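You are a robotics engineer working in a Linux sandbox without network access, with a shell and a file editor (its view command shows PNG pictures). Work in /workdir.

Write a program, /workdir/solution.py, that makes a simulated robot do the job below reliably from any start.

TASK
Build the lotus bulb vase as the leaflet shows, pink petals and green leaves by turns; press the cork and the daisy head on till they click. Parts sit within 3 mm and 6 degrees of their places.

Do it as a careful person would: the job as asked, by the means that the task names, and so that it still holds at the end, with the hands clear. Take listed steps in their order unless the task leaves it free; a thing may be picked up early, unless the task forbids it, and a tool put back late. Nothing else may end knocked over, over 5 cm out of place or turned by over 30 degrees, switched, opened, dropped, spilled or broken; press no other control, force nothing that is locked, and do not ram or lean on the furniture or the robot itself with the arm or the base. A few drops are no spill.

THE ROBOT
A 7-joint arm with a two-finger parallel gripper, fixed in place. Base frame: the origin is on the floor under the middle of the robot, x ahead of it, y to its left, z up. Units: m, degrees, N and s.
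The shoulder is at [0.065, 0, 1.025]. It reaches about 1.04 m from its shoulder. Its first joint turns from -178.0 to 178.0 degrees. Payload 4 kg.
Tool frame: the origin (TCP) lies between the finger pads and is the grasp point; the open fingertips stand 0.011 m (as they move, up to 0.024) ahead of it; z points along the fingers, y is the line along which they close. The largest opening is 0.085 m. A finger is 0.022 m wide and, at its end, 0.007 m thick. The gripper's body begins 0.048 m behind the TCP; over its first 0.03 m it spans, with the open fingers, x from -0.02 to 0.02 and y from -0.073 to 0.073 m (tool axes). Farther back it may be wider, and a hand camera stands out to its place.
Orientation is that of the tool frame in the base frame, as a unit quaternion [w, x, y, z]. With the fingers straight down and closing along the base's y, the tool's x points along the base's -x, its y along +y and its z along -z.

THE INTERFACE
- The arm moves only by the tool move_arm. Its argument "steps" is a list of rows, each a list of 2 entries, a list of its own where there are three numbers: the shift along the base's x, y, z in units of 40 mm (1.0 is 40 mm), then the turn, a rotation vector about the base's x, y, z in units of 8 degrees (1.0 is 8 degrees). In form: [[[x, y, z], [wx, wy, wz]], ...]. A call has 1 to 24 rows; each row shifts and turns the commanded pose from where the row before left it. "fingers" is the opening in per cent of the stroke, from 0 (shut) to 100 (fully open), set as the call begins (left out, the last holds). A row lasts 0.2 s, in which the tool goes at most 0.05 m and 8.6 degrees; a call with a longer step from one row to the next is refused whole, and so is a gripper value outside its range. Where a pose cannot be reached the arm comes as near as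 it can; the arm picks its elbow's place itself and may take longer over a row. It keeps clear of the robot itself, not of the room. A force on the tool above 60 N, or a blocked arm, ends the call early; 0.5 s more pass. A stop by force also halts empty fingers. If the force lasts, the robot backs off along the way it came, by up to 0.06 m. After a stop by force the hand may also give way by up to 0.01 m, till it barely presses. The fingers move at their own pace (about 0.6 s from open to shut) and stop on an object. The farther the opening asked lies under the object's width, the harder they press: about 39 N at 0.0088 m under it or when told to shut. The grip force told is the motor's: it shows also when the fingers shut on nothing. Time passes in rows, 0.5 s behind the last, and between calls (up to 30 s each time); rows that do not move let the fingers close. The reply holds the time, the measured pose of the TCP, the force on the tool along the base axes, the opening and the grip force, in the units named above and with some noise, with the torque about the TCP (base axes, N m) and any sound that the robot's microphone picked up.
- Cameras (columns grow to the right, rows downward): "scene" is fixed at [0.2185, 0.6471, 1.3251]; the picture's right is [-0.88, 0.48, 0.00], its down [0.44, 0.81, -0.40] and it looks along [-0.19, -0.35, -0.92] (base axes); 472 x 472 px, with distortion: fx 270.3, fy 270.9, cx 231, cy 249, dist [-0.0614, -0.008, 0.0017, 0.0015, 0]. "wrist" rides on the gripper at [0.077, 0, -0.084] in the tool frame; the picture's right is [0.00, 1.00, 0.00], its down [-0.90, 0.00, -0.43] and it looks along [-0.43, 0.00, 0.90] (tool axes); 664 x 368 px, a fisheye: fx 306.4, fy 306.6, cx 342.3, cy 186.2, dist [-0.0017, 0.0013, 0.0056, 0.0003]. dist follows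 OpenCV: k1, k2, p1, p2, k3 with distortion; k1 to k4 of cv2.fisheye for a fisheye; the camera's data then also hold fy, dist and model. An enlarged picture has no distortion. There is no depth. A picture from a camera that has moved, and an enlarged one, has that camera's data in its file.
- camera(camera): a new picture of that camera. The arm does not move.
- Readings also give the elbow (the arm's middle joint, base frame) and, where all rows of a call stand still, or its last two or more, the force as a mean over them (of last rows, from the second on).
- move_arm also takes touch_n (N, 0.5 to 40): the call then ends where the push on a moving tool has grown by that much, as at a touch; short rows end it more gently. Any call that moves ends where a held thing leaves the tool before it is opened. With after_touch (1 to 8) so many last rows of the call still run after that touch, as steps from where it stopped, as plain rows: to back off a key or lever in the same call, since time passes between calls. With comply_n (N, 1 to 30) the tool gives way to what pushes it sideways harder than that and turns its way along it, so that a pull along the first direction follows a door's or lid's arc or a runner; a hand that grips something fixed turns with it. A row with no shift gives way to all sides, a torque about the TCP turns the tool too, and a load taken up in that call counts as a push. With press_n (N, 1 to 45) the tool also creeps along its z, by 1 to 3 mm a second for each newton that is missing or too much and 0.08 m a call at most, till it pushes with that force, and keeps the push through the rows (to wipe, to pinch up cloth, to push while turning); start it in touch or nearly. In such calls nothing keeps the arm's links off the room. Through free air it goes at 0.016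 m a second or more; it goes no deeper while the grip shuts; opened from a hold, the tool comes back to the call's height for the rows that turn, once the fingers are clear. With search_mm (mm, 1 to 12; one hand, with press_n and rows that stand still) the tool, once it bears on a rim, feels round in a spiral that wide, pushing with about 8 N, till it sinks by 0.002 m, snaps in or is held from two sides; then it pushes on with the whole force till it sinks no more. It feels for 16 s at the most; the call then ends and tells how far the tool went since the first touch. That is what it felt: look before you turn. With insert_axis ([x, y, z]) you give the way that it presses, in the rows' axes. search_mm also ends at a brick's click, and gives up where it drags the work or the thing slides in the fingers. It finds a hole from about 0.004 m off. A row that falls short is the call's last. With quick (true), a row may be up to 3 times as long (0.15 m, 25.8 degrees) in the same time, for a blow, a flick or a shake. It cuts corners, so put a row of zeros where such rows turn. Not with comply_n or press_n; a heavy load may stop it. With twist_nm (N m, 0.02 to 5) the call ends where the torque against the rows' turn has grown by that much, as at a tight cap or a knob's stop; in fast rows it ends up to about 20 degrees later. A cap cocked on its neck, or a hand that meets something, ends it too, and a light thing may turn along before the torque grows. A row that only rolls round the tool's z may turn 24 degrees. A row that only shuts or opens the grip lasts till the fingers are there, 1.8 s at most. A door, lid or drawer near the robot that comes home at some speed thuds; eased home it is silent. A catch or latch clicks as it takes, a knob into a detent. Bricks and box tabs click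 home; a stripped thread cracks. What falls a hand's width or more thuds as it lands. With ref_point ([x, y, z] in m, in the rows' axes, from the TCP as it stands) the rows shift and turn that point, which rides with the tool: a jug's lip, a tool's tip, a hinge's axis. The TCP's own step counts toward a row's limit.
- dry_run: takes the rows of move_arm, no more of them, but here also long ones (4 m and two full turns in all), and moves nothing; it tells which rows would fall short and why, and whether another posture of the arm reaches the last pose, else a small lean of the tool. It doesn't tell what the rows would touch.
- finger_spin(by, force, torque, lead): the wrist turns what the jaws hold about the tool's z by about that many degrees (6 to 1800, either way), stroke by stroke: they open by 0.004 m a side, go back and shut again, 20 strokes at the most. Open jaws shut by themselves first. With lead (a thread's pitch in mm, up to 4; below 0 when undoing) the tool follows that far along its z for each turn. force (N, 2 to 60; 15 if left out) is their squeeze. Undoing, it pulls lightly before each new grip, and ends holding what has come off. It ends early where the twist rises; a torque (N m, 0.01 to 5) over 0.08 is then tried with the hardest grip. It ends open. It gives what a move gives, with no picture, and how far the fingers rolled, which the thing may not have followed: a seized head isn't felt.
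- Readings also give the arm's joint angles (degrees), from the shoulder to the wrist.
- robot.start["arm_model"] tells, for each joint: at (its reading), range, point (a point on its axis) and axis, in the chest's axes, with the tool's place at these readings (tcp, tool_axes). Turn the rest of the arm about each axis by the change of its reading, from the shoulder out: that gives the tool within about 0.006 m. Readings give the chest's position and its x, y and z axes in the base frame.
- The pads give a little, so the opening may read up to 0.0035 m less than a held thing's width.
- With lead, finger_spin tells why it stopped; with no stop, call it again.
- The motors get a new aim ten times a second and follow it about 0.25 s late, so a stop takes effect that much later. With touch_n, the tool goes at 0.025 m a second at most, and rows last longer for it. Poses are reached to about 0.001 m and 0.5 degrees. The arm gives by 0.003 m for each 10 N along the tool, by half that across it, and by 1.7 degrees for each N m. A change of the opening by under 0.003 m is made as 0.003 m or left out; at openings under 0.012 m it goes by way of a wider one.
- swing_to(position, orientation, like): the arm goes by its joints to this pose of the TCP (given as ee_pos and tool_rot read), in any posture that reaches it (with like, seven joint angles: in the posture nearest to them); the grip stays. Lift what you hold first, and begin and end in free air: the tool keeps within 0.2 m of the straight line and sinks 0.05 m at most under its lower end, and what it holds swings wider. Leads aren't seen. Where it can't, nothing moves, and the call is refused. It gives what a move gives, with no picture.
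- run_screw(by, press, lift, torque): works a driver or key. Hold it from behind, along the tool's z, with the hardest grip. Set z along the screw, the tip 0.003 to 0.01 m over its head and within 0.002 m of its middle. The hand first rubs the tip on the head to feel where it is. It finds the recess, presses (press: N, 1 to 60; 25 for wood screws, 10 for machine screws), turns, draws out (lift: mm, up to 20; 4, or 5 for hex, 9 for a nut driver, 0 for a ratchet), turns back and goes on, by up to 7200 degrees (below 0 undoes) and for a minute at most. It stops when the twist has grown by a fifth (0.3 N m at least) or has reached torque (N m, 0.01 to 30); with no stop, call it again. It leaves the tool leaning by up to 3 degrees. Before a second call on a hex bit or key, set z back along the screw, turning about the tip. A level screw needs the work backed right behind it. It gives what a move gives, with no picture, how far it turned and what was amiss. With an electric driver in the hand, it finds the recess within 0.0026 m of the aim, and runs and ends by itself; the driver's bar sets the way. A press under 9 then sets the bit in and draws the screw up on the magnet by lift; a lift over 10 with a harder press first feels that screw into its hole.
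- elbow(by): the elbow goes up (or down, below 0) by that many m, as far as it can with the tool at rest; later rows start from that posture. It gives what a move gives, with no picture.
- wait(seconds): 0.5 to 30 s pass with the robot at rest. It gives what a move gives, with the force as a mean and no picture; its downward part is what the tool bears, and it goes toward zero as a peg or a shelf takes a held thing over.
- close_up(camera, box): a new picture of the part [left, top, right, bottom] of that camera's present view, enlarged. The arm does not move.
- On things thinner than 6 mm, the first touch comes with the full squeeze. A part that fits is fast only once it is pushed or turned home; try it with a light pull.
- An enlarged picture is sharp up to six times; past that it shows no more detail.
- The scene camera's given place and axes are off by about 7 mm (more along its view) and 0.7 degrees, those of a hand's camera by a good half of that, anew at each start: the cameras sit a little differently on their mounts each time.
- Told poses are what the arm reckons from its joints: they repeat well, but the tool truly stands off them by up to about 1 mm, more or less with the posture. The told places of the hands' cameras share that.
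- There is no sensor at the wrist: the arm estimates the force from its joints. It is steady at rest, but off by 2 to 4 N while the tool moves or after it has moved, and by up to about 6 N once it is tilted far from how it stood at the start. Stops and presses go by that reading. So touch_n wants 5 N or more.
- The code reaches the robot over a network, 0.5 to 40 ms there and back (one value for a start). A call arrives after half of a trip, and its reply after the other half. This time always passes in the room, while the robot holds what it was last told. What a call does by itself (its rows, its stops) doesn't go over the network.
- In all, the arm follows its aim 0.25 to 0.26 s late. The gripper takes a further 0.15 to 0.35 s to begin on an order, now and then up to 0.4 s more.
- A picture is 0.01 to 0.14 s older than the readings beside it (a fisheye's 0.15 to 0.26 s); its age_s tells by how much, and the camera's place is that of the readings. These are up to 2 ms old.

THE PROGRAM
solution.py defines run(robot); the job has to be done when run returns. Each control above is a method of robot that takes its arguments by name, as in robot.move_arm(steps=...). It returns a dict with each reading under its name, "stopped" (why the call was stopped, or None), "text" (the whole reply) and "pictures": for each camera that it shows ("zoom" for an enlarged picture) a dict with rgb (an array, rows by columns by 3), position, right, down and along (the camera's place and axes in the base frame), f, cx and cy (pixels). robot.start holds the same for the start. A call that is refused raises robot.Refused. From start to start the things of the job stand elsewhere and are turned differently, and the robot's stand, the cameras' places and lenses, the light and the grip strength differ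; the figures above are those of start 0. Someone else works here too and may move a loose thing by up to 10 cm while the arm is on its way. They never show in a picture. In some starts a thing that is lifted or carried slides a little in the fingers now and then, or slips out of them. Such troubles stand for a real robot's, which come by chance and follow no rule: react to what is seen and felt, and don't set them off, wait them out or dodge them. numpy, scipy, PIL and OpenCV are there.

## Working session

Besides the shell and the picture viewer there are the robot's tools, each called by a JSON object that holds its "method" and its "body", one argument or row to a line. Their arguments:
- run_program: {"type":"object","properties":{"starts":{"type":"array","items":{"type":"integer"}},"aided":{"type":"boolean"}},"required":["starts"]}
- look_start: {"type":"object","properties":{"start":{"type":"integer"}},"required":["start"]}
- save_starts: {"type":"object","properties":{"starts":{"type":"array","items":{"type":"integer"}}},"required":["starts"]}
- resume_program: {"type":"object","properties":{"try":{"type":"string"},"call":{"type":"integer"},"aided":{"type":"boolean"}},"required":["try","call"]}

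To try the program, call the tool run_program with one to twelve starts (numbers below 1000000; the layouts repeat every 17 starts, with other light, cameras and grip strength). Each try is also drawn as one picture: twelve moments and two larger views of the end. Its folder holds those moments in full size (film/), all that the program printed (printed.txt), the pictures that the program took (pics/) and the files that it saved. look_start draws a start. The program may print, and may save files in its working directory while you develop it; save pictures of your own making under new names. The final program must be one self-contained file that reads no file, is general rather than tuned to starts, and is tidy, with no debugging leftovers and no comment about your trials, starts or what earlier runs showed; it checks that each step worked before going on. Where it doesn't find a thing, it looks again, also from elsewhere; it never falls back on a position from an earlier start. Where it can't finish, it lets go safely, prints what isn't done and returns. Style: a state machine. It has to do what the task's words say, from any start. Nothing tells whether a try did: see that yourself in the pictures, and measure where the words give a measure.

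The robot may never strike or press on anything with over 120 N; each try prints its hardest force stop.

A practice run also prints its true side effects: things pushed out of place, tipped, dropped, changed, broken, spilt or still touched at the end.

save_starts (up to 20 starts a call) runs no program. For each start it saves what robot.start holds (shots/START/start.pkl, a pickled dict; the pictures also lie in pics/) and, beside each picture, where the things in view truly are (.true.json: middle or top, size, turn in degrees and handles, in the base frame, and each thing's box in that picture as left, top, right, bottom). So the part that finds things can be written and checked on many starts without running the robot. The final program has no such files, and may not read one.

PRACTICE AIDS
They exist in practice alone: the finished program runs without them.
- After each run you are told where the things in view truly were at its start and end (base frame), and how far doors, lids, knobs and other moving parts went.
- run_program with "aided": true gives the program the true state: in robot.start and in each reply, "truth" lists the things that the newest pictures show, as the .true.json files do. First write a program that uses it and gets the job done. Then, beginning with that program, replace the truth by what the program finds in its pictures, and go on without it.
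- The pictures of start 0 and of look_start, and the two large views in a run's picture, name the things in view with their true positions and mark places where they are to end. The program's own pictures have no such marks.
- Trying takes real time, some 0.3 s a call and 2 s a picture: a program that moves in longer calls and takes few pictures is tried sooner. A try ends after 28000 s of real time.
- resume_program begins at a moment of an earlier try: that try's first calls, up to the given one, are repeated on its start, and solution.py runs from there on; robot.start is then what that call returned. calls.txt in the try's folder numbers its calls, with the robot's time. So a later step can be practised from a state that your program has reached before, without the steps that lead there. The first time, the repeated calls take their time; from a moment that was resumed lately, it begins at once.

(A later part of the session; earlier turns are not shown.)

```bash
cd /workdir && cat src/00* src/10* src/20* src/30* 2>/dev/null
```

```text
"""Builds the lotus bulb vase: ring, bulb, ring, cork, petals, leaves, stem, daisy head.

Every part is found in the hand camera's pictures by fitting its known outline, is looked at again
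in the fingers, and is checked in its place before the next one is fetched.  Lengths are in metres
and angles in degrees; a pose is a 4 x 4 matrix.
"""
from collections import Counter, namedtuple
from contextlib import suppress
from functools import lru_cache
from itertools import chain, product
from operator import itemgetter

import cv2
import numpy as np
from scipy import ndimage
from scipy.optimize import least_squares
from scipy.spatial.transform import Rotation

MM = 0.001
UP = np.array([0.0, 0.0, 1.0])
first, inverse = itemgetter(0), np.linalg.inv


class Setback(Exception):
    """A step did not work; the state machine looks again and retries."""


class Lost(Setback):
    """A part was not found anywhere on the table."""


# ---------------------------------------------------------------------------------- geometry

def unit(v):
    v = np.asarray(v, float)
    return v / np.maximum(np.linalg.norm(v, axis=-1, keepdims=True), 1e-12)


def length(v):
    return np.linalg.norm(v, axis=-1)


def wrap(degrees):
    return (degrees + 180.0) % 360.0 - 180.0


def heading(degrees):
    a = np.radians(degrees)
    return np.stack([np.cos(a), np.sin(a), 0 * a], -1)


def azimuth(v):
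    return np.degrees(np.arctan2(v[..., 1], v[..., 0]))


def between(a, b):
    return np.degrees(np.arccos(np.clip((unit(a) * unit(b)).sum(-1), -1, 1)))


def tipped(towards, degrees):
    """The upward direction, tipped by some degrees towards an azimuth."""
    a = np.radians(degrees)
    return np.cos(a) * UP + np.sin(a) * heading(towards)


def spin(vector):
    return Rotation.from_rotvec(vector).as_matrix()


def turn(axis, degrees):
    return spin(unit(axis) * np.radians(degrees))


def turn_of(matrix):
    return Rotation.from_matrix(matrix).as_rotvec()


def swing(a, b):
    """The shortest turn that brings direction a onto direction b."""
    axis = np.cross(a, b)
    if length(axis) < 1e-9:
        axis = np.cross(a, [0.6, 0.8, 0.1])
    return turn(axis, between(a, b))


def frame(rotation=np.eye(3), origin=(0.0, 0.0, 0.0)):
    pose = np.eye(4)
    pose[:3, :3], pose[:3, 3] = rotation, origin
    return pose


def place(pose, points):
    return np.asarray(points) @ pose[:3, :3].T + pose[:3, 3]


def place_balls(pose, balls):
    return np.c_[place(pose, balls[:, :3]), balls[:, 3]]


def shifted(pose, by):
    return frame(pose[:3, :3], pose[:3, 3] + by)


def along(pose, by):
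    return shifted(pose, by * axis_of(pose))


def yawed(degrees, at=(0.0, 0.0, 0.0)):
    return frame(turn(UP, degrees), at)


def level(pose):
    return frame(origin=origin(pose))


def resting(yaw, tilt, twist):
    return turn(UP, yaw) @ turn([0, 1, 0], tilt) @ turn(UP, twist)


def origin(pose):
    return pose[..., :3, 3]


def axis_of(pose):
    return pose[..., :3, 2]


def tilt_of(pose):
    return between(axis_of(pose), UP)


def gap(a, b):
    """Distance and angle between two poses."""
    return length(origin(a) - origin(b)), np.degrees(length(turn_of(a[:3, :3].T @ b[:3, :3])))


def hand_turn(yaw, back=UP):
    """The hand with its camera side towards `yaw`, then leaned until its back end points along `back`."""
    side = heading(yaw)
    return swing(UP, back) @ np.stack([side, np.cross(side, UP), -UP], 1)


def hand_yaw(pose):
    return azimuth(swing(-axis_of(pose), UP) @ pose[:3, 0])


def hand_at(rotation, point, ahead, aside=0.0):
    """The hand's pose that has `point` this far ahead of the TCP and towards the camera side."""
    return frame(rotation, point - ahead * rotation[:, 2] - aside * rotation[:, 0])


# --------------------------------------------------------------------------------------- arm

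STROKE = 0.085
STILL = [[0.0, 0.0, 0.0], [0.0, 0.0, 0.0]]


def fingertip(opening):
    """How far the fingertips stand ahead of the TCP."""
    return np.sqrt(0.057 ** 2 - (opening / 2 - 0.0047) ** 2) - 0.0327


@lru_cache(None)
def hand_boxes(opening):
    """The hand as boxes in the tool frame: their middles and half sizes.  The first two are the pads."""
    h, tip = opening / 2 / MM, fingertip(opening) / MM
    swung = np.arcsin(37.8 / 57) - np.arcsin((h - 4.7) / 57) - 0.13
    knuckle = np.array([30.6 + 31.8 * np.cos(swung), -83.8 + 31.8 * np.sin(swung)])
    pairs = [(11, h, h + 7, tip - 37.5, tip),
             (8.5, h + 7, h + 13, tip - 40, tip - 5),
             (14, h, h + 22, tip - 58, tip - 36),
             (19, 0.5 * h + 3, h + 14, -80, tip - 42),
             (14, 24, knuckle[0] + 5, -95, knuckle[1])]
    pairs += [(14, y - 12, y + 7, z - 8, z + 8) for y, z in np.linspace([h + 26, tip - 51], knuckle, 4)]
    spans = [s for x, y0, y1, z0, z1 in pairs for s in ((-x, x, y0, y1, z0, z1), (-x, x, -y1, -y0, z0, z1))]
    spans += [(-16, 16, -42, 42, -105, -48), (-37.5, 37.5, -24, 24, -150, -104), (-24, 24, -37.5, 37.5, -150, -104),
              (-54, -30, -18, 18, -121, -85), (62, 99, -15, 15, -117, -84), (35, 65, -8, 8, -128, -104),
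              (30, 80, -47, 47, -168, -140), (-42, 42, -42, 42, -355, -150)]
    spans = np.array(spans).reshape(-1, 3, 2) * MM
    return spans.mean(2), np.abs(np.diff(spans, axis=2)[..., 0]) / 2


@lru_cache(None)
def hand_dots(opening):
    """Points along the edges of the hand's boxes."""
    dots = []
    for middle, half in zip(*hand_boxes(opening)):
        counts = 2 + (half / (4 * MM if middle[2] > -0.04 else 10 * MM)).astype(int)
        grid = np.array(list(product(*[np.linspace(-1, 1, count) for count in counts])))
        dots.append(middle + half * grid[(np.abs(grid) == 1).sum(1) >= 2])
    return np.concatenate(dots)


def box_gaps(balls, opening):
    """The gap between each ball (last axis: x, y, z in the tool frame, and radius) and each box of the hand."""
    middles, halves = hand_boxes(opening)
    beyond = np.abs(balls[..., None, :3] - middles) - halves
    return length(np.maximum(beyond, 0)) + np.minimum(beyond.max(-1), 0) - balls[..., 3:]


class Arm:
    """Sends rows, and keeps the latest readings and the pose that the motors aim at."""

    def __init__(self, robot):
        self.robot = robot
        model = robot.start["arm_model"]
        joints = np.array(model["point"])
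        self.shoulder = np.array(robot.start["chest position"]) + [joints[0, 0], joints[0, 1], joints[1, 2]]
        self.links = length(joints[3] - joints[1]), length(joints[5] - joints[3]), length(model["tcp"] - joints[5])
        self.clicked = False
        self.take(robot.start)
        self.aim = self.pose

    def take(self, reply):
        w, x, y, z = reply["tool_rot"]
        self.pose = frame(Rotation.from_quat([x, y, z, w]).as_matrix(), reply["ee_pos"])
        self.opening = round(reply["grip_width"], 4)
        self.force = np.array(reply["ft_force"])
        self.joints = np.array(reply["joint angles"])
        self.elbow = np.array(reply["elbow"])
        self.stopped = reply["stopped"]
        self.clicked |= any(word in str(reply.get("heard")) for word in ("snap", "click"))

    def send(self, rows, **options):
        self.take(self.robot.move_arm(steps=rows, **options))

    def follow(self, poses, step=0.035, **options):
        """Goes through the poses in straight lines; False if the arm was stopped on the way."""
        rows, last = [], self.aim
        for pose in poses:
            shift = origin(pose) - origin(last)
            rotation = np.degrees(turn_of(pose[:3, :3] @ last[:3, :3].T))
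            count = int(max(length(shift) / step, length(rotation) / 7.0)) + 1
            rows += [[(shift / count / 0.04).tolist(), (rotation / count / 8.0).tolist()]] * count
            last = pose
        for start in range(0, len(rows), 24):
            self.send(rows[start:start + 24], **options)
            if self.stopped:
                self.aim = self.pose
                return False
        distance, angle = gap(last, self.pose)
        if distance > 3 * MM or angle > 1.5:
            self.aim = self.pose
        else:
            miss = turn_of(self.pose[:3, :3] @ last[:3, :3].T)
            self.aim = frame(spin(0.4 * miss) @ last[:3, :3], origin(last) + 0.4 * (origin(self.pose) - origin(last)))
        return True

    def settle(self, pose, back, tolerance, point=(0.0, 0.0, 0.0)):
        """Comes at `pose` from the side `back` until, for all the joints' friction, a point of the hand is on its line."""
        for _ in range(7):
            miss = place(self.pose, point) - place(pose, point)
            if length(miss - 0.8 * back * (miss @ back)) < tolerance and gap(self.pose, pose)[1] < 0.7:
                return
            if not self.follow([shifted(pose, 3.9 * MM * back), pose], step=MM):
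                return

    def grip(self, opening):
        self.send([STILL] * 3, fingers=float(np.clip(100 * opening / STROKE, 0, 100)))

    def push(self, axis, force, travel):
        """Pushes until a click, this force or this travel, then eases off; the hand is kept on its line as the arm gives."""
        start, unloaded = self.pose, self.force

        def creep(by):
            miss = origin(start) - origin(self.pose)
            shift = 0.85 * (miss - axis * (miss @ axis)) + by * axis
            rotation = 0.6 * turn_of(start[:3, :3] @ self.pose[:3, :3].T)
            self.send([[(shift / 0.04).tolist(), (np.degrees(rotation) / 8.0).tolist()], STILL, STILL])
            self.aim = self.pose if self.stopped else frame(spin(rotation) @ self.aim[:3, :3], origin(self.aim) + shift)
            return (unloaded - self.force) @ axis

        for _ in range(45):
            if creep(2 * MM) > force or self.clicked or self.stopped or (origin(self.pose) - origin(start)) @ axis > travel:
                break
        for _ in range(40):
            if creep(-2.5 * MM) < 2 or (origin(self.pose) - origin(start)) @ axis < 0:
                break

    def rest(self):
        self.take(self.robot.wait(seconds=0.5))

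    def raise_elbow(self):
        """Brings the elbow back up to the posture that `posture` reckons with."""
        if length(self.posture(self.pose)[0] - self.elbow) > 0.06:
            self.take(self.robot.elbow(by=0.3))
            self.aim = self.pose

    def posture(self, poses):
        """For hand poses, with the elbow up: its place, its bend, and the wrist's twist, flex and roll."""
        upper, fore, hand = self.links
        z, side = axis_of(poses), poses[..., :3, 0]
        wrist = origin(poses) - hand * z
        offset = wrist - self.shoulder
        outward = unit(offset * [1, 1, 0])
        bend = np.arccos(np.clip((length(offset) ** 2 - upper ** 2 - fore ** 2) / (2 * upper * fore), -1, 1))
        raised = np.radians(between(offset, UP)) - np.arctan2(fore * np.sin(bend), upper + fore * np.cos(bend))
        elbow = self.shoulder + upper * (np.sin(raised)[..., None] * outward + np.cos(raised)[..., None] * UP)
        forearm = unit(wrist - elbow)
        hinge = unit(np.cross(forearm, z))
        roll = np.degrees(np.arctan2((side * hinge).sum(-1), (side * np.cross(z, hinge)).sum(-1)))
        return elbow, np.degrees(bend), between(hinge, np.cross(UP, outward)), between(forearm, z), roll

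    def ease(self, poses):
        """Degrees that the joints have to spare at these poses; below zero a pose is out of reach."""
        _, bend, twist, flex, roll = self.posture(poses)
        return np.min([bend - 18, 138 - bend, 115 - twist, flex - 14, 110 - flex, 170 - np.abs(roll)], 0)


# ------------------------------------------------------------------------------------ camera

NOMINAL_MOUNT = frame(np.stack([[0, 1, 0], unit([-0.9026, 0, -0.4305]), unit([-0.4305, 0, 0.9026])], 1),
                      [0.0767, 0.0, -0.0846])


class Camera:
    """The hand camera.  Its place on the hand is refined by `calibrate`."""

    def __init__(self, arm):
        self.arm = arm
        self.mount = NOMINAL_MOUNT
        self.lens = arm.robot.start["pictures"]["wrist"]

    def pixels(self, points):
        """Fisheye pixels of points given in the camera's axes."""
        radius = np.maximum(length(points[..., :2]), 1e-9)
        angle = np.arctan2(radius, points[..., 2])
        bent = angle * np.polyval(list(self.lens["dist"][::-1]) + [1], angle ** 2)
        return self.lens["f"] * points[..., :2] * (bent / radius)[..., None] + [self.lens["cx"], self.lens["cy"]]

    def wide(self):
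        return Shot(self, self.arm.robot.camera(camera="wrist")["pictures"]["wrist"])

    def box(self, point, radius):
        """The square of the present view that holds what lies within `radius` of a point."""
        seen = place(inverse(self.arm.pose @ self.mount), point)
        height, width = self.lens["rgb"].shape[:2]
        half = int(np.clip(self.lens["f"] * np.arctan(radius / length(seen)), 45, height // 2))
        u, v = np.clip(self.pixels(seen), half, [width - half, height - half]).astype(int).tolist()
        return [u - half, v - half, u + half, v + half]

    def enlarge(self, box):
        return Shot(self, self.arm.robot.close_up(camera="wrist", box=box)["pictures"]["zoom"])

    def zoom(self, point, radius):
        return self.enlarge(self.box(point, radius))

    def calibrate(self, shots, sightings):
        """Finds the mount with which all sightings of one level thing agree; returns the thing's pose."""
        seen = [inverse(shot.pose) @ pose for shot, pose in zip(shots, sightings)]

        def unpack(x):
            return NOMINAL_MOUNT @ frame(spin(x[3:6]), x[:3]), frame(spin(x[9] * UP), x[6:9])

        def misfit(x):
            mount, thing = unpack(x)
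            misses = [inverse(thing) @ shot.hand @ mount @ pose for shot, pose in zip(shots, seen)]
            return np.concatenate([np.r_[origin(m), 0.08 * turn_of(m[:3, :3])] for m in misses] + [0.02 * x[:3]]) / MM

        guess = np.r_[np.zeros(6), origin(sightings[0]), np.radians(azimuth(sightings[0][:3, 0]))]
        result = least_squares(misfit, guess, loss="soft_l1", f_scale=0.4, x_scale=MM)
        if np.std(result.fun) > 0.6:
            raise Setback("the views of the disc disagree")
        self.mount, thing = unpack(result.x)
        return thing


class Shot:
    """One picture, with the hand's pose and opening at the time.

    `echoes` are the same cut-out taken with the hand elsewhere: only what rides with the hand has edges in all of them.
    """

    def __init__(self, camera, picture):
        self.camera = camera
        self.rgb = np.asarray(picture["rgb"])
        self.image = cv2.GaussianBlur(self.rgb.astype(np.float32), (0, 0), 0.9)
        self.size = np.array(self.rgb.shape[1::-1])
        self.fisheye = picture.get("model") == "fisheye"
        self.focal, self.centre = picture["f"], np.array([picture["cx"], picture["cy"]])
        told = np.stack([picture["right"], picture["down"], picture["along"]], 1)
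        self.hand = frame(spin(turn_of(told @ NOMINAL_MOUNT[:3, :3].T)), origin(camera.arm.pose))
        self.opening, self.mask, self.echoes = camera.arm.opening, None, []

    @property
    def pose(self):
        return self.hand @ self.camera.mount

    @property
    def eye(self):
        return origin(self.pose)

    def project(self, points):
        seen = place(inverse(self.pose), points)
        if self.fisheye:
            return self.camera.pixels(seen)
        return self.focal * seen[..., :2] / np.maximum(seen[..., 2:], 1e-4) + self.centre

    def ray(self, pixels):
        flat = (np.asarray(pixels, float) - self.centre) / self.focal
        if self.fisheye:
            angle = np.maximum(length(flat), 1e-9)[..., None]
            flat = flat * np.tan(np.minimum(angle, 1.5)) / angle
        return unit(np.concatenate([flat, np.ones_like(flat[..., :1])], -1) @ self.pose[:3, :3].T)

    def at_height(self, pixels, height):
        ray = self.ray(pixels)
        return self.eye + ray * (height - self.eye[2]) / np.minimum(ray[..., 2:], -1e-3)

    def scale(self, point):
        """Pixels per metre at a point."""
        return self.focal / length(point - self.eye)

    def sample(self, pixels, image=None):
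        image = self.image if image is None else image
        flat = pixels.reshape(-1, 2).astype(np.float32)
        grid = np.pad(flat, ((0, -len(flat) % 512), (0, 0))).reshape(-1, 512, 2)
        values = cv2.remap(image, grid, None, cv2.INTER_LINEAR, borderMode=cv2.BORDER_REPLICATE)
        return values.reshape((-1,) + image.shape[2:])[:len(flat)].reshape(pixels.shape[:-1] + image.shape[2:])

    def sees(self, points, margin=0.7 * MM):
        """Which points are inside the picture and not behind the fingers."""
        pixels = self.project(points)
        middles, halves = hand_boxes(self.opening)
        near = middles[:, 2] > -0.08
        eye = origin(self.camera.mount)
        ray = (place(inverse(self.hand), points) - eye)[:, None] + 1e-12
        low = (middles[near] - halves[near] - margin - eye) / ray
        high = (middles[near] + halves[near] + margin - eye) / ray
        enter, leave = np.minimum(low, high).max(2), np.maximum(low, high).min(2)
        hidden = ((enter < leave) & (enter < 1) & (leave > 0)).any(1)
        return ~hidden & (pixels > 4).all(1) & (pixels < self.size - 5).all(1)

    def unhidden(self):
        """A picture that is 1 where the view passes the fingers, and 0 on them and at the rim."""
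        if self.mask is None:
            pixels = np.moveaxis(np.mgrid[2:self.size[1]:6, 2:self.size[0]:6][::-1], 0, -1)
            seen = self.sees(self.eye + self.ray(pixels.reshape(-1, 2)), 2 * MM).reshape(pixels.shape[:2])
            self.mask = cv2.resize(seen.astype(np.float32), tuple(self.size.tolist()), interpolation=cv2.INTER_NEAREST)
            self.mask[-3:], self.mask[:, -3:] = 0, 0
        return self.mask

    def edges(self, points, outwards, reach, tint=None):
        """The strongest edge near each point, searched across the outline: pixel, normal and strength."""
        pixels = self.project(points)
        normal = unit(outwards)
        offsets = np.arange(-reach - 1, reach + 1.01, 0.5)
        line = pixels[:, None] + offsets[:, None] * normal[:, None]
        beside = 1.5 * normal[:, None, ::-1] * [1, -1]
        slope = np.inf
        for image in [self.image] + self.echoes:
            colours = np.mean([self.sample(line + side * beside, image) for side in (-1, 0, 1)], 0)
            if tint is None:
                slope = np.minimum(slope, length(colours[:, 2:] - colours[:, :-2]))
            else:
                slope = np.minimum(slope, 100 * np.maximum(tint(colours[:, :-2]) - tint(colours[:, 2:]), 0))
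        offsets = offsets[1:-1]
        peaks = (slope[:, 1:-1] >= slope[:, :-2]) & (slope[:, 1:-1] >= slope[:, 2:])
        merit = np.sqrt(slope[:, 1:-1]) * peaks * np.exp(-0.5 * (offsets[1:-1] / reach) ** 2)
        best, rows = np.argmax(merit, 1) + 1, np.arange(len(points))
        before, top, after = slope[rows, best - 1], slope[rows, best], slope[rows, best + 1]
        offset = offsets[best] + 0.5 * np.clip(0.5 * (before - after) / np.minimum(before - 2 * top + after, -1e-6), -1, 1)
        return pixels + offset[:, None] * normal, normal, top * (merit.max(1) > 0)

    def outline(self, shape, pose, screen=None):
        """The shape's visible edge points in its own frame, and the picture directions across them."""
        points, tangents, outwards = shape.outline(place(inverse(pose), self.eye))
        seen = self.sees(place(pose, points))
        if screen is not None:
            seen &= ~screen(place(pose, points), self.eye)
        points, tangents, outwards = points[seen], tangents[seen], outwards[seen]
        pixels = self.project(place(pose, points))
        across = unit(self.project(place(pose, points + 1e-4 * tangents)) - pixels)[:, ::-1] * [1, -1]
        side = ((self.project(place(pose, points + 1e-4 * outwards)) - pixels) * across).sum(1)
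        return points, across * np.where(side < 0, -1, 1)[:, None]


def fit(shape, guess, shots, slack, about=None, screen=None, reaches=(2.0, 1.0, 0.5, 0.3)):
    """Moves a shape until its outline lies on the pictures' edges.

    `slack` is how far the guess may be off: mm along, then degrees round, the axes of the frame `about`.
    `screen(points, eye)` tells which points other things hide.  `reaches` are the search widths in mm.
    Returns the pose and the share of the outline that was found.
    """
    about = guess if about is None else about
    held = inverse(about) @ guess
    stiffness = 1 / np.r_[np.multiply(slack[:3], MM), np.radians(slack[3:]), 0.05 * MM] ** 2
    change, support = np.zeros(7), 0.0

    def moved(by):
        return about @ frame(spin(by[3:6]), by[:3]) @ held

    for reach in reaches:
        found, total, pose = [], 0, moved(change)
        for shot in shots:
            points, across = shot.outline(shape, pose, screen)
            total += len(points)
            if len(points):
                scale = shot.scale(origin(pose)) * MM
                pixels, normal, strength = shot.edges(place(pose, points), across, max(reach * scale, 2.5),
                                                      shape.tint if reach > 0.6 else None)
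                keep = strength > 3.0
                found.append((shot, points[keep], pixels[keep], normal[keep], max(scale, 4.0)))
        if sum(len(f[1]) for f in found) < 12:
            return guess, 0.0

        def misses(by):
            """In mm across the outline; the last entry of `by` lets all edges lie a little outside it."""
            return by[6] / MM + np.concatenate([((shot.project(place(moved(by), points)) - pixels) * normal).sum(1) / scale
                                                for shot, points, pixels, normal, scale in found])

        miss = misses(change)
        slopes = np.stack([(misses(change + nudge) - miss) / 1e-5 for nudge in 1e-5 * np.eye(7)], 1)
        step = np.zeros(7)
        for spread in reach * np.array([0.8, 0.5, 0.3, 0.2, 0.2]):
            weight = 0.1 / spread ** 2 / (1 + ((miss + slopes @ step) / spread) ** 2) ** 2
            step = -np.linalg.solve(slopes.T @ (slopes * weight[:, None]) + np.diag(stiffness),
                                    slopes.T @ (weight * miss) + stiffness * change)
        change = change + step
        support = np.sum(np.abs(miss + slopes @ step) < 0.2) / total
    return moved(change), support
```

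```bash
cd /workdir && cat src/40* src/50*
```

```text
# ------------------------------------------------------------------------------------ shapes
# Sizes are written in mm.  Every shape stands on its own z axis.

# The hand's pose in the part's frame, the width held, how awkward it is, and a last shift (tool axes) made until a touch.
Grip = namedtuple("Grip", "hand width cost sink", defaults=[np.zeros(3)])

# Colours, as ranges of log(red / green), log(green / blue) and log(green), measured against the disc's white.
PINK = ((0.33, 1.1), (-0.4, 0.04), (-1.8, 0.1))
LEAF_GREEN = ((-0.85, 0.07), (0.9, 3.0), (-1.8, 0.0))
STEM_GREEN = ((-2.5, -0.6), (0.6, 3.0), (-1.8, 0.2))
YELLOW = ((0.08, 0.32), (1.0, 3.5), (-0.9, 0.5))
TAN = ((0.245, 0.44), (0.45, 1.3), (-1.6, 0.1))
SALMON = ((0.18, 0.55), (-0.08, 0.16), (-0.75, 0.5))
WHITE = ((-0.1, 0.09), (-0.12, 0.15), (-1.0, 0.6))
BLACK = ((-1.5, 1.5), (-1.5, 1.5), (-5.0, -1.7))
PALE_WOOD = ((0.06, 0.32), (0.18, 0.6), (-0.8, 0.5))


def pinkness(rgb):
    return (0.5 * (rgb[..., 0] + rgb[..., 2]) - rgb[..., 1]) / (rgb.mean(-1) + 10)


def greenness(rgb):
    return (rgb[..., 1] - 0.7 * rgb[..., 0] - 0.3 * rgb[..., 2]) / (rgb.mean(-1) + 10)


def darkness(rgb):
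    return -np.log(rgb.mean(-1) + 20)


def line(a, b, outward, spacing):
    count = max(1, int(length(b - a) / spacing))
    share = (np.arange(count)[:, None] + 0.5) / count
    return a + share * (b - a), np.tile(unit(b - a), (count, 1)), np.tile(outward, (count, 1))


def circle(radius, height, spacing):
    outward = heading(np.linspace(0, 360, max(12, int(2 * np.pi * radius / spacing)), endpoint=False))
    return radius * outward + height * UP, np.cross(UP, outward), outward


def polygon(corners, spacing):
    """The sides of a level polygon whose corners run anticlockwise."""
    return [line(a, b, unit(np.cross(b - a, UP)), spacing) for a, b in zip(corners, np.roll(corners, -1, 0))]


def joined(pieces):
    return [np.concatenate(column) for column in zip(*pieces)]


def core(radius, *heights):
    """Points in and round the axis, for a shape's marks."""
    return MM * np.concatenate([np.r_[[height * UP], radius * heading(np.arange(0, 360, 60)) + height * UP]
                                for height in heights])


def beads(points, radius):
    return np.c_[points, np.full(len(points), radius)]


def prism(corners):
    """The planes (normal, offset) that bound everything under a level polygon."""
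    normals = unit(np.cross(np.roll(corners, -1, 0) - corners, UP))
    return np.r_[np.c_[normals, -(normals * corners).sum(1)], [[0, 0, 1, -corners[0, 2]]]]


class Shape:
    """What a thing looks like, what room it takes and how it may be held.

    `outline(eye)` gives the edge points seen from a place, their tangents, and directions out of the shape.
    `balls` and `solids` fill it, `turns` leave it the same to the fingers, and `rests` are the ways in which it
    may lie about: its tilt, its turn about its own axis, and how deep it stands in a holder.  `marks` are sets of
    points inside it with the colour that shows there; it is noticed by a `patch` of the first colour
    (inner radius, outer radius, and the least share of it that has this colour).
    """
    tint, marks, patch = None, (), None
    balls, solids = np.zeros((0, 4)), ()
    turns, spins = np.arange(360), [0]
    grips, rests, mouths = (), (), ()

    def marks_from(self, eye):
        return self.marks

    def above(self, sunk):
        """The shape as it shows when it stands this deep in a holder."""
        return self

    def middle(self, pose):
        return place(pose, 0.5 * (self.balls[:, :3].min(0) + self.balls[:, :3].max(0)))

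    def extent(self):
        return (length(self.balls[:, :3] - self.middle(frame())) + self.balls[:, 3]).max()

    def twin(self, pose, like):
        """Of the poses that differ from `pose` only by one of the shape's turns, the nearest to `like`."""
        twins = pose @ np.array([yawed(angle) for angle in self.turns])
        return twins[(twins[:, :3, :3] * like[:3, :3]).sum((1, 2)).argmax()]

    def allow(self, height, width, depths, pitches, asides=(0,), side=0, cost=0.0):
        """Adds the grips across `width` at this height for which the hand clears the shape."""
        for depth, pitch, aside in product(depths, pitches, asides):
            rotation = turn(UP, side) @ turn([0, 1, 0], pitch) @ hand_turn(0)
            hand = hand_at(rotation, height * MM * UP, fingertip(width * MM) - depth * MM, aside * MM)
            gaps = box_gaps(place_balls(inverse(hand), self.balls), width * MM)
            if gaps[:, :2].min() > -0.6 * MM and gaps[:, 2:].min() > -0.1 * MM:
                end_on = max(1 - between(origin(hand @ NOMINAL_MOUNT), UP) / 20, 0)
                awkward = (pitch / 45) ** 2 + 0.5 * (1 - depth / max(depths)) + abs(aside) / 10 + 2 * end_on
                self.grips += (Grip(hand, width * MM, cost + awkward),)


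class Lathe(Shape):
    """A turned shape, given by (radius, height) from the foot up; `rims` are circles that show as edges."""

    def __init__(self, profile, rims, rests, marks, patch):
        self.profile, self.rests, self.marks, self.patch = np.array(profile) * MM, rests, marks, patch
        self.rims = joined([circle(radius * MM, height * MM, 1.2 * MM) for radius, height in rims])
        corners = np.r_[[[0, self.profile[0, 1]]], self.profile, [[0, self.profile[-1, 1]]]]
        corners = np.insert(corners, 1, 0, axis=1)
        skin = joined([line(a, b, unit(np.cross([0, 1, 0], b - a)), MM) for a, b in zip(corners, corners[1:])])
        self.flanks = [column[np.abs(skin[2][:, 0]) > 0.1] for column in skin]
        middles = np.arange(corners[0, 2] + 2 * MM, corners[-1, 2] - MM, 3 * MM)[:, None] * UP
        inner = np.c_[middles, length(middles[:, None] - skin[0]).min(1)]
        outer = [(r, z) for r, z in rims if (r, z) in profile]
        self.balls = np.concatenate([inner] + [beads(circle((r - 0.5) * MM, np.clip(z, 0.5, profile[-1][1] - 0.5) * MM,
                                                           4 * MM)[0], 0.5 * MM) for r, z in outer])

    def hides(self, points, eye):
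        path = points[:, None] + unit(eye - points)[:, None] * MM * np.geomspace(0.6, 90, 40)[:, None]
        radius = np.interp(path[..., 2], self.profile[:, 1] + 1e-9 * np.arange(len(self.profile)), self.profile[:, 0], 0, 0)
        return (length(path[..., :2]) < radius - 0.08 * MM).any(1)

    def pieces(self, eye):
        points, tangents, normals = self.flanks
        cosine = ((normals * points).sum(1) - normals[:, 2] * eye[2]) / (normals[:, 0] * length(eye[:2]) + 1e-12)
        edge = np.abs(cosine) < 1
        pieces = [self.rims]
        for sign in (-1, 1):
            outward = heading(azimuth(eye) + sign * np.degrees(np.arccos(cosine[edge])))
            columns = [column[edge, :1] * outward + column[edge, 2:] * UP for column in self.flanks]
            kept = np.unique(np.cumsum(length(np.diff(columns[0], axis=0, prepend=0))) // MM, return_index=True)[1]
            pieces.append([column[kept] for column in columns])
        return pieces

    def outline(self, eye):
        columns = joined(self.pieces(eye))
        shown = ~self.hides(columns[0], eye)
        return [column[shown] for column in columns]


class Daisy(Lathe):
    """A hub and a boss, with eight flat petals between them."""
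    RADIUS, UNDERSIDE, TOP = 28 * MM, 8.9 * MM, 10.4 * MM
    spins = np.arange(0, 45, 5)

    def __init__(self):
        super().__init__([(7, 0), (7, 10.4), (8.5, 10.4), (8.5, 18.5), (5, 22)], [(7, 0), (8.5, 18.5), (5, 22)],
                         [(0, 0, 0), (27, 22.5, 0), (153, 22.5, 0), (180, 0, 0)],
                         [(WHITE, MM * (21 * heading(np.arange(0, 360, 45)) + 10 * UP)), (YELLOW, core(4, 20))], (14, 26, 0.3))
        side = [(15, 5.5), (19, 7.5), (24.5, 6.75), (28, 3)]
        corners = np.array([(x, -y, 0) for x, y in side] + [(x, y, 0) for x, y in side[::-1]]) * MM
        petals = [place(yawed(45 * k), corners) for k in range(8)]
        self.petals = joined([piece for petal in petals for piece in polygon(petal, 1.6 * MM)[:-1]])
        middle = 0.5 * (self.UNDERSIDE + self.TOP)
        self.balls = np.concatenate([self.balls] + [beads(circle(r * MM, middle, 4 * MM)[0], 0.75 * MM)
                                                    for r in (12, 17, 22, 27.2)])

    def marks_from(self, eye):
        return self.marks if eye[2] > self.TOP else [self.marks[0], (STEM_GREEN, core(4, 2))]

    def pieces(self, eye):
        points, tangents, outwards = self.petals
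        return super().pieces(eye) + [(points + UP * (self.TOP if eye[2] > self.TOP else self.UNDERSIDE), tangents, outwards)]

    def hides(self, points, eye):
        share = (0.5 * (self.UNDERSIDE + self.TOP) - points[:, 2]) / (eye[2] - points[:, 2])
        crossing = points + share[:, None] * (eye - points)
        return super().hides(points, eye) | (share > 0) & (length(crossing[:, :2]) < self.RADIUS)


class Ring(Shape):
    """Pearls with spacers between them; the origin is the ring's middle."""
    rests, spins = [(0, 0, 0)], np.arange(0, 25, 4)

    def __init__(self, radius, pearl, count):
        self.radius, self.pearl = radius * MM, pearl * MM
        self.balls = beads(self.radius * heading(np.linspace(0, 360, 2 * count, endpoint=False)), self.pearl)
        self.marks, self.patch = [(WHITE, self.balls[::2, :3])], (radius - pearl, radius + pearl, 0.35)

    def outline(self, eye):
        middles = self.balls[::2, :3]
        sight = unit(eye - middles)
        tangent = np.cross(UP, middles)
        across = unit(np.cross(tangent, sight))
        beside = np.cross(sight, across)
        pieces = []
        for angle in np.radians(np.add.outer([0, 180], [-30, -15, 0, 15, 30]).ravel()):
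            outward = np.cos(angle) * across + np.sin(angle) * beside
            pieces.append((middles + self.pearl * outward, np.cross(sight, outward), outward))
        return joined(pieces)


class Stick(Shape):
    """A petal or leaf: x across its width, y through its thickness, z from its foot to its tip."""
    turns = np.array([0, 180])
    rests, patch = [(0, 90, 10), (2.7, 90, 10), (90, 90, 0)], (0, 16, 0.08)

    def __init__(self, size, tint, colour, sunk=0):
        self.tint = tint
        self.above = lru_cache(None)(lambda sunk: Stick(size, tint, colour, sunk))
        self.marks = [(colour, MM * np.array(list(product((-5, 0, 5), [0], np.linspace(16, size - 14, 6)))))]
        side = ([(9, sunk)] if sunk else [(7.4, 0), (9, 1.6)]) + [(9, size - 32), (7.8, size - 21), (5.5, size - 10.5), (0, size)]
        self.corners = np.array([(x, 0, z) for x, z in side + [(-x, z) for x, z in side[-2::-1]]]) * [0.99, 1, 1] * MM
        widths, heights = zip(*side)
        self.balls = np.array([(share * (np.interp(z, heights, widths) - 1), 0, z, 1)
                               for z in np.linspace(1, size - 2, size // 5) for share in (-1, 0, 1)]) * MM

    def outline(self, eye):
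        front = np.array([0, np.sign(eye[1]) * MM, 0])
        pieces = []
        for a, b in zip(self.corners, np.roll(self.corners, -1, 0)):
            outward = unit(np.cross([0, 1, 0], b - a))
            face = -front if outward @ (eye - a) > 0 else front
            pieces.append(line(a + face, b + face, outward, 0.6 * MM if a[2] == b[2] else 1.5 * MM))
        return joined(pieces)

    def allow_shallow(self, *heights):
        """Adds the grips for a stick that lies on one face: a corner of the fingertips sinks past the other face."""
        for height, pitch, sign in product(heights, (30, 40, 50, 60, 75, 90), (-1, 1)):
            rotation = turn(UP, 90) @ turn([0, 1, 0], sign * pitch) @ hand_turn(0)
            face = np.array([0, sign * MM, 0])
            hand = hand_at(rotation, height * MM * UP + face, fingertip(18 * MM), -sign * 11 * MM * (pitch < 90))
            self.grips += (Grip(hand, 18 * MM, 3 + (sign < 0) + abs(height - heights[0]) / 20, -6 * face @ rotation),)


class Slots(Shape):
    """Slots for sticks; each mouth is a pose with its x axis along the slot."""
    tint = staticmethod(darkness)

    def __init__(self, mouths):
        self.mouths, pieces = mouths, []
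        for mouth, sign in product(mouths, (-1, 1)):
            beside, out = MM * mouth[:3, :2].T
            side, end = origin(mouth) + sign * 1.32 * out, origin(mouth) + sign * 9.33 * beside
            pieces.append(line(side - 8.5 * beside, side + 8.5 * beside, sign * unit(out), 1.5 * MM))
            pieces.append(line(end - 0.6 * out, end + 0.6 * out, sign * unit(beside), 0.39 * MM))
        self.edges = joined(pieces)

    def outline(self, eye):
        return self.edges


class Disc(Slots):
    """The slotted disc; its origin is the middle of its top face, with a slot on its x axis."""
    RADIUS, THICKNESS, HUB, SLOT_RADIUS, SLOT_DEPTH, SLANT = 75 * MM, 20 * MM, 8 * MM, 50 * MM, 14.3 * MM, 20.0

    def __init__(self):
        super().__init__([yawed(way - 90, self.SLOT_RADIUS * heading(way)) for way in range(0, 360, 45)])
        self.solids = [prism(circle(self.RADIUS, 0, 1)[0]), prism(circle(18 * MM, self.HUB, 1)[0])]
        self.seats = [along(mouth @ frame(turn([1, 0, 0], -self.SLANT)), -self.SLOT_DEPTH) for mouth in self.mouths]


class Board(Shape):
    """A board with its holders, each given as x and y of its middle, its sizes along them, and its top."""
    SIZE, THICKNESS, HOLDER, SLOT_DEPTH = (240, 260), 8, 19, 10

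    def __init__(self, holders, slots=()):
        slabs = [np.array([(x + i * a / 2, y + j * b / 2, top) for i, j in ((-1, -1), (1, -1), (1, 1), (-1, 1))]) * MM
                 for x, y, a, b, top in [(0, 0, *self.SIZE, self.THICKNESS)] + holders]
        self.solids = [prism(slab) for slab in slabs]
        self.edges = joined([piece for slab in slabs for piece in polygon(slab, 4 * MM)])
        self.mouths = [yawed(90, MM * np.array(slot)) for slot in slots]

    def outline(self, eye):
        return self.edges


class Leaflet(Shape):
    """The leaflet's A-frame; its origin is the middle of the printed face's lower edge, and y points behind."""
    WIDTH, DEPTH, HEIGHT, MARGIN = 0.42, 0.193, 0.265, 0.008

    def __init__(self):
        foot, ridge = np.array([self.WIDTH / 2, 0, 0]), np.array([0, self.DEPTH / 2, self.HEIGHT])
        front, back = unit(np.cross(foot, ridge)), unit(np.cross(foot, ridge)) * [1, -1, 1]
        planes = np.array([[*front, 0], [*back, -back @ ridge], [1, 0, 0, -foot[0]], [-1, 0, 0, -foot[0]], [*UP, -ridge[2]]])
        self.solids = [planes - [0, 0, 0, self.MARGIN]]
        self.edges = joined([line(-foot, foot, -ridge, 5 * MM), line(foot, foot + ridge, foot, 3 * MM),
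                             line(-foot, ridge - foot, -foot, 3 * MM)])

    def outline(self, eye):
        return self.edges


PITCHES = np.arange(-70, 71, 10)
GLOBE = [(30 * np.cos(a), 41.5 + 30 * np.sin(a)) for a in np.radians(np.arange(-55, 41, 0.5))]

BULB = Lathe([(11, 0), (12, 1.5), (12, 10), (17, 10), (17, 12), (15, 12), (15, 15.5)] + GLOBE +
             [(19, 69), (16.2, 76), (14.4, 83), (13.4, 88), (12.9, 91), (12.9, 108.4), (12.2, 110)],
             [(11, 0), (17, 10), (12.2, 110), (9.8, 110)], [(0, 0, 0), (0, 0, 10), (105, 0, 0)],
             [(SALMON, core(20, 32, 51)), (BLACK, core(5, 102))], (0, 31, 0.15))
BULB.allow(100, 26, [8], [-20, -10, 0, 10, 20])
BULB.allow(41.5, 60, [8, 13], PITCHES, cost=0.5)

CORK = Lathe([(8, 0), (9.4, 2.5), (9.4, 10), (13.5, 10), (13.5, 20.8), (12.5, 22)],
             [(8, 0), (13.5, 10), (12.5, 22), (3.5, 22)], [(0, 0, 0), (67, 0, 0), (90, 0, 0), (180, 0, 0)],
             [(TAN, np.r_[core(6, 4), core(10, 13, 19)])], (0, 12, 0.4))
CORK.allow(16, 27, [3, 4.5], PITCHES)
CORK.allow(16, 27, [3, 4.5], 180 + PITCHES)

STEM = Lathe([(2, 0), (2, 33), (4, 33), (6.5, 36.8), (6.5, 47), (4, 50), (2, 50), (2, 67), (3, 67), (4.5, 70), (2, 70), (2, 78)],
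             [(2, 0), (6.5, 47), (4.5, 70), (2, 78)], [(0, 0, 12), (83, 0, 0), (95, 0, 0)],
             [(STEM_GREEN, np.r_[core(4, 39, 45), core(0.5, 22, 62)])], (0, 8, 0.35))
STEM.tint = greenness
STEM.allow(42, 13, [3, 7], PITCHES, asides=(-6, 0, 6))

DAISY = Daisy()
DAISY.allow(15, 17, [3.2], [0])
DAISY.allow(15, 17, [2], [-10, 10], cost=0.2)

LARGE_RING, SMALL_RING = Ring(23.5, 3.8, 15), Ring(18.5, 3.0, 14)
LARGE_RING.allow(0, 54.6, [3.0], [0])
SMALL_RING.allow(0, 43, [2.2, 4], [0])

PETAL, LEAF = Stick(88, pinkness, PINK), Stick(66, greenness, LEAF_GREEN)
PETAL.allow(40, 18, [6], np.arange(-30, 31, 5), side=90)
LEAF.allow(30, 18, [6], np.arange(-30, 31, 5), side=90)
LEAF.allow(30, 18, [4], np.arange(-20, 21, 5), asides=(-6, 6), side=90)
PETAL.allow_shallow(44, 54, 24)
LEAF.allow_shallow(33, 18)

DISC = Disc()
PETAL_BOARD = Board([(0, 0, 200, 130, 18)], product((-75, -25, 25, 75), (-40, 40), [18]))
TRIMMINGS_BOARD = Board([(0, 70, 220, 70, 20)] + [(x, -45, 6, 60, 15) for x in (-76.7, -53.3, -4.2, 14.2)])


# ------------------------------------------------------------------------------------- scene

class Thing:
    """Something on the table; while its place is unknown `pose` is None, and `last` is where it may be."""

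    def __init__(self, name, shape, pose=None):
        self.name, self.shape, self.pose, self.last = name, shape, pose, None

    def forget(self):
        if self.pose is not None:
            self.pose, self.last = None, self.pose

    def balls(self):
        return place_balls(self.pose, self.shape.balls)

    def solids(self):
        return [planes @ inverse(self.pose) for planes in self.shape.solids]


def depth_in(planes, points):
    """How far points are outside a convex solid; below zero they are inside it."""
    return (points @ planes[:, :3].T + planes[:, 3]).max(-1)


class Scene:
    """The table and everything known to be on it."""
    NEAR = 0.02

    def __init__(self, table):
        self.table, self.ground = table, Thing("table", Shape(), frame())
        self.disc, self.leaflet = Thing("disc", DISC), Thing("leaflet", Leaflet())
        self.boards = [Thing("petal board", PETAL_BOARD), Thing("trimmings board", TRIMMINGS_BOARD)]
        self.parts = [Thing(name, shape) for name, shape in
                      [("large ring", LARGE_RING), ("bulb", BULB), ("small ring", SMALL_RING), ("cork", CORK)] +
                      4 * [("petal", PETAL)] + 4 * [("leaf", LEAF)] + [("stem", STEM), ("daisy", DAISY)]]

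    def known(self, skip=()):
        return [thing for thing in [self.disc, self.leaflet] + self.boards + self.parts
                if thing.pose is not None and thing not in skip]

    def floor(self, points):
        """The height of the table, board, holder or disc under each point."""
        height = np.full(points.shape[:-1], self.table)
        for thing in self.known([self.leaflet]):
            for planes in thing.solids():
                over = depth_in(planes[:-1], points) < 0
                height = np.where(over, np.maximum(height, -planes[-1, 3]), height)
        return height

    def sunk(self, shape, pose):
        """How far the shape reaches into what is under it."""
        balls = place_balls(pose, shape.balls)
        return (self.floor(balls[:, :3]) + balls[:, 3] - balls[:, 2]).max()

    def dropped(self, shape, pose):
        """The pose moved up or down until the shape rests on what is under it."""
        return shifted(pose, UP * self.sunk(shape, pose))

    def showing(self, shape, pose):
        """The shape without the part of it that stands in a slot."""
        sunk = round(self.sunk(shape, pose) / MM)
        return shape.above(sunk if sunk > 3 and tilt_of(pose) < 35 else 0)

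    def free_mouths(self, base):
        """The slots of a thing that no part stands in or lies on."""
        taken = np.concatenate([thing.balls() for thing in self.known()] + [np.zeros((0, 4))])[:, :3]
        return [mouth for mouth in base.shape.mouths if (length(taken - place(base.pose, origin(mouth))) > 6 * MM).all()]

    def screen(self, *skip):
        """A test for which points the other things hide from an eye."""
        balls = np.concatenate([thing.balls() for thing in self.known(skip)] + [np.zeros((0, 4))])
        balls[:, 3] = np.maximum(balls[:, 3] + 0.5 * MM, 3 * MM)
        solids = [planes for thing in self.known(skip + (self.leaflet,)) for planes in thing.solids()]

        def hidden(points, eye):
            sight, middles = unit(points - eye), balls[:, :3] - eye
            ahead = sight @ middles.T
            crossed = (middles ** 2).sum(1) - ahead ** 2 < balls[:, 3] ** 2
            behind = (crossed & (ahead > 0) & (ahead < length(points - eye)[:, None] + balls[:, 3] - 2 * MM)).any(1)
            for planes, back in product(solids, (0, 5 * MM, 12 * MM)):
                behind |= depth_in(planes, points - back * sight) < -0.5 * MM
            return behind
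        return hidden

    def claims(self, path, part):
        """Whether a line of sight ends on the leaflet, on the bulb or on another part of the same kind."""
        for thing in self.known([part]):
            if thing is self.leaflet and depth_in(thing.solids()[0], path).min() < -Leaflet.MARGIN:
                return True
            if thing.shape in (BULB, part.shape):
                balls = thing.balls()
                if (length(path[:, None] - balls[:, :3]) - np.maximum(balls[:, 3], 4 * MM)).min() < 0:
                    return True
        return False

    def gaps(self, hands, opening, skip=(), load=np.zeros((0, 4))):
        """For each hand pose, the gap from the hand and its load to the table and to each thing."""
        body = np.r_[beads(hand_dots(opening), 0), load]
        points = body[:, :3] @ hands[:, :3, :3].transpose(0, 2, 1) + origin(hands)[:, None]
        radii = np.broadcast_to(body[:, 3], points.shape[:2])
        columns = [(points[..., 2] - radii).min(1) - self.table]
        for thing in self.known(skip):
            nearest = np.full(len(hands), self.NEAR)
            for planes in thing.solids():
                low = points[..., 2] - radii < self.NEAR - planes[-1, 3]
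                np.minimum.at(nearest, np.nonzero(low)[0], depth_in(planes, points[low]) - radii[low])
            if len(thing.shape.balls):
                nearest = np.minimum(nearest, self.ball_gaps(thing.balls(), hands, opening, load))
            columns.append(nearest)
        return np.stack(columns, 1)

    def ball_gaps(self, balls, hands, opening, load):
        middle = balls[:, :3].mean(0)
        balls = np.r_[[[*middle, (length(balls[:, :3] - middle) + balls[:, 3]).max()]], balls]
        local = np.concatenate([(balls[:, :3] - origin(hands)[:, None]) @ hands[:, :3, :3],
                                np.broadcast_to(balls[:, 3:], (len(hands), len(balls), 1))], 2)

        def gaps(some):
            nearest = box_gaps(some, opening).min(-1)
            if len(load):
                nearest = np.minimum(nearest, (length(some[..., None, :3] - load[:, :3]) - load[:, 3]).min(-1) - some[..., 3])
            return nearest

        nearest = np.full(len(hands), self.NEAR)
        close = np.nonzero(gaps(local[:, 0]) < self.NEAR)[0]
        for start in range(0, len(close), 100):
            nearest[close[start:start + 100]] = gaps(local[close[start:start + 100], 1:]).min(1)
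        return nearest
```

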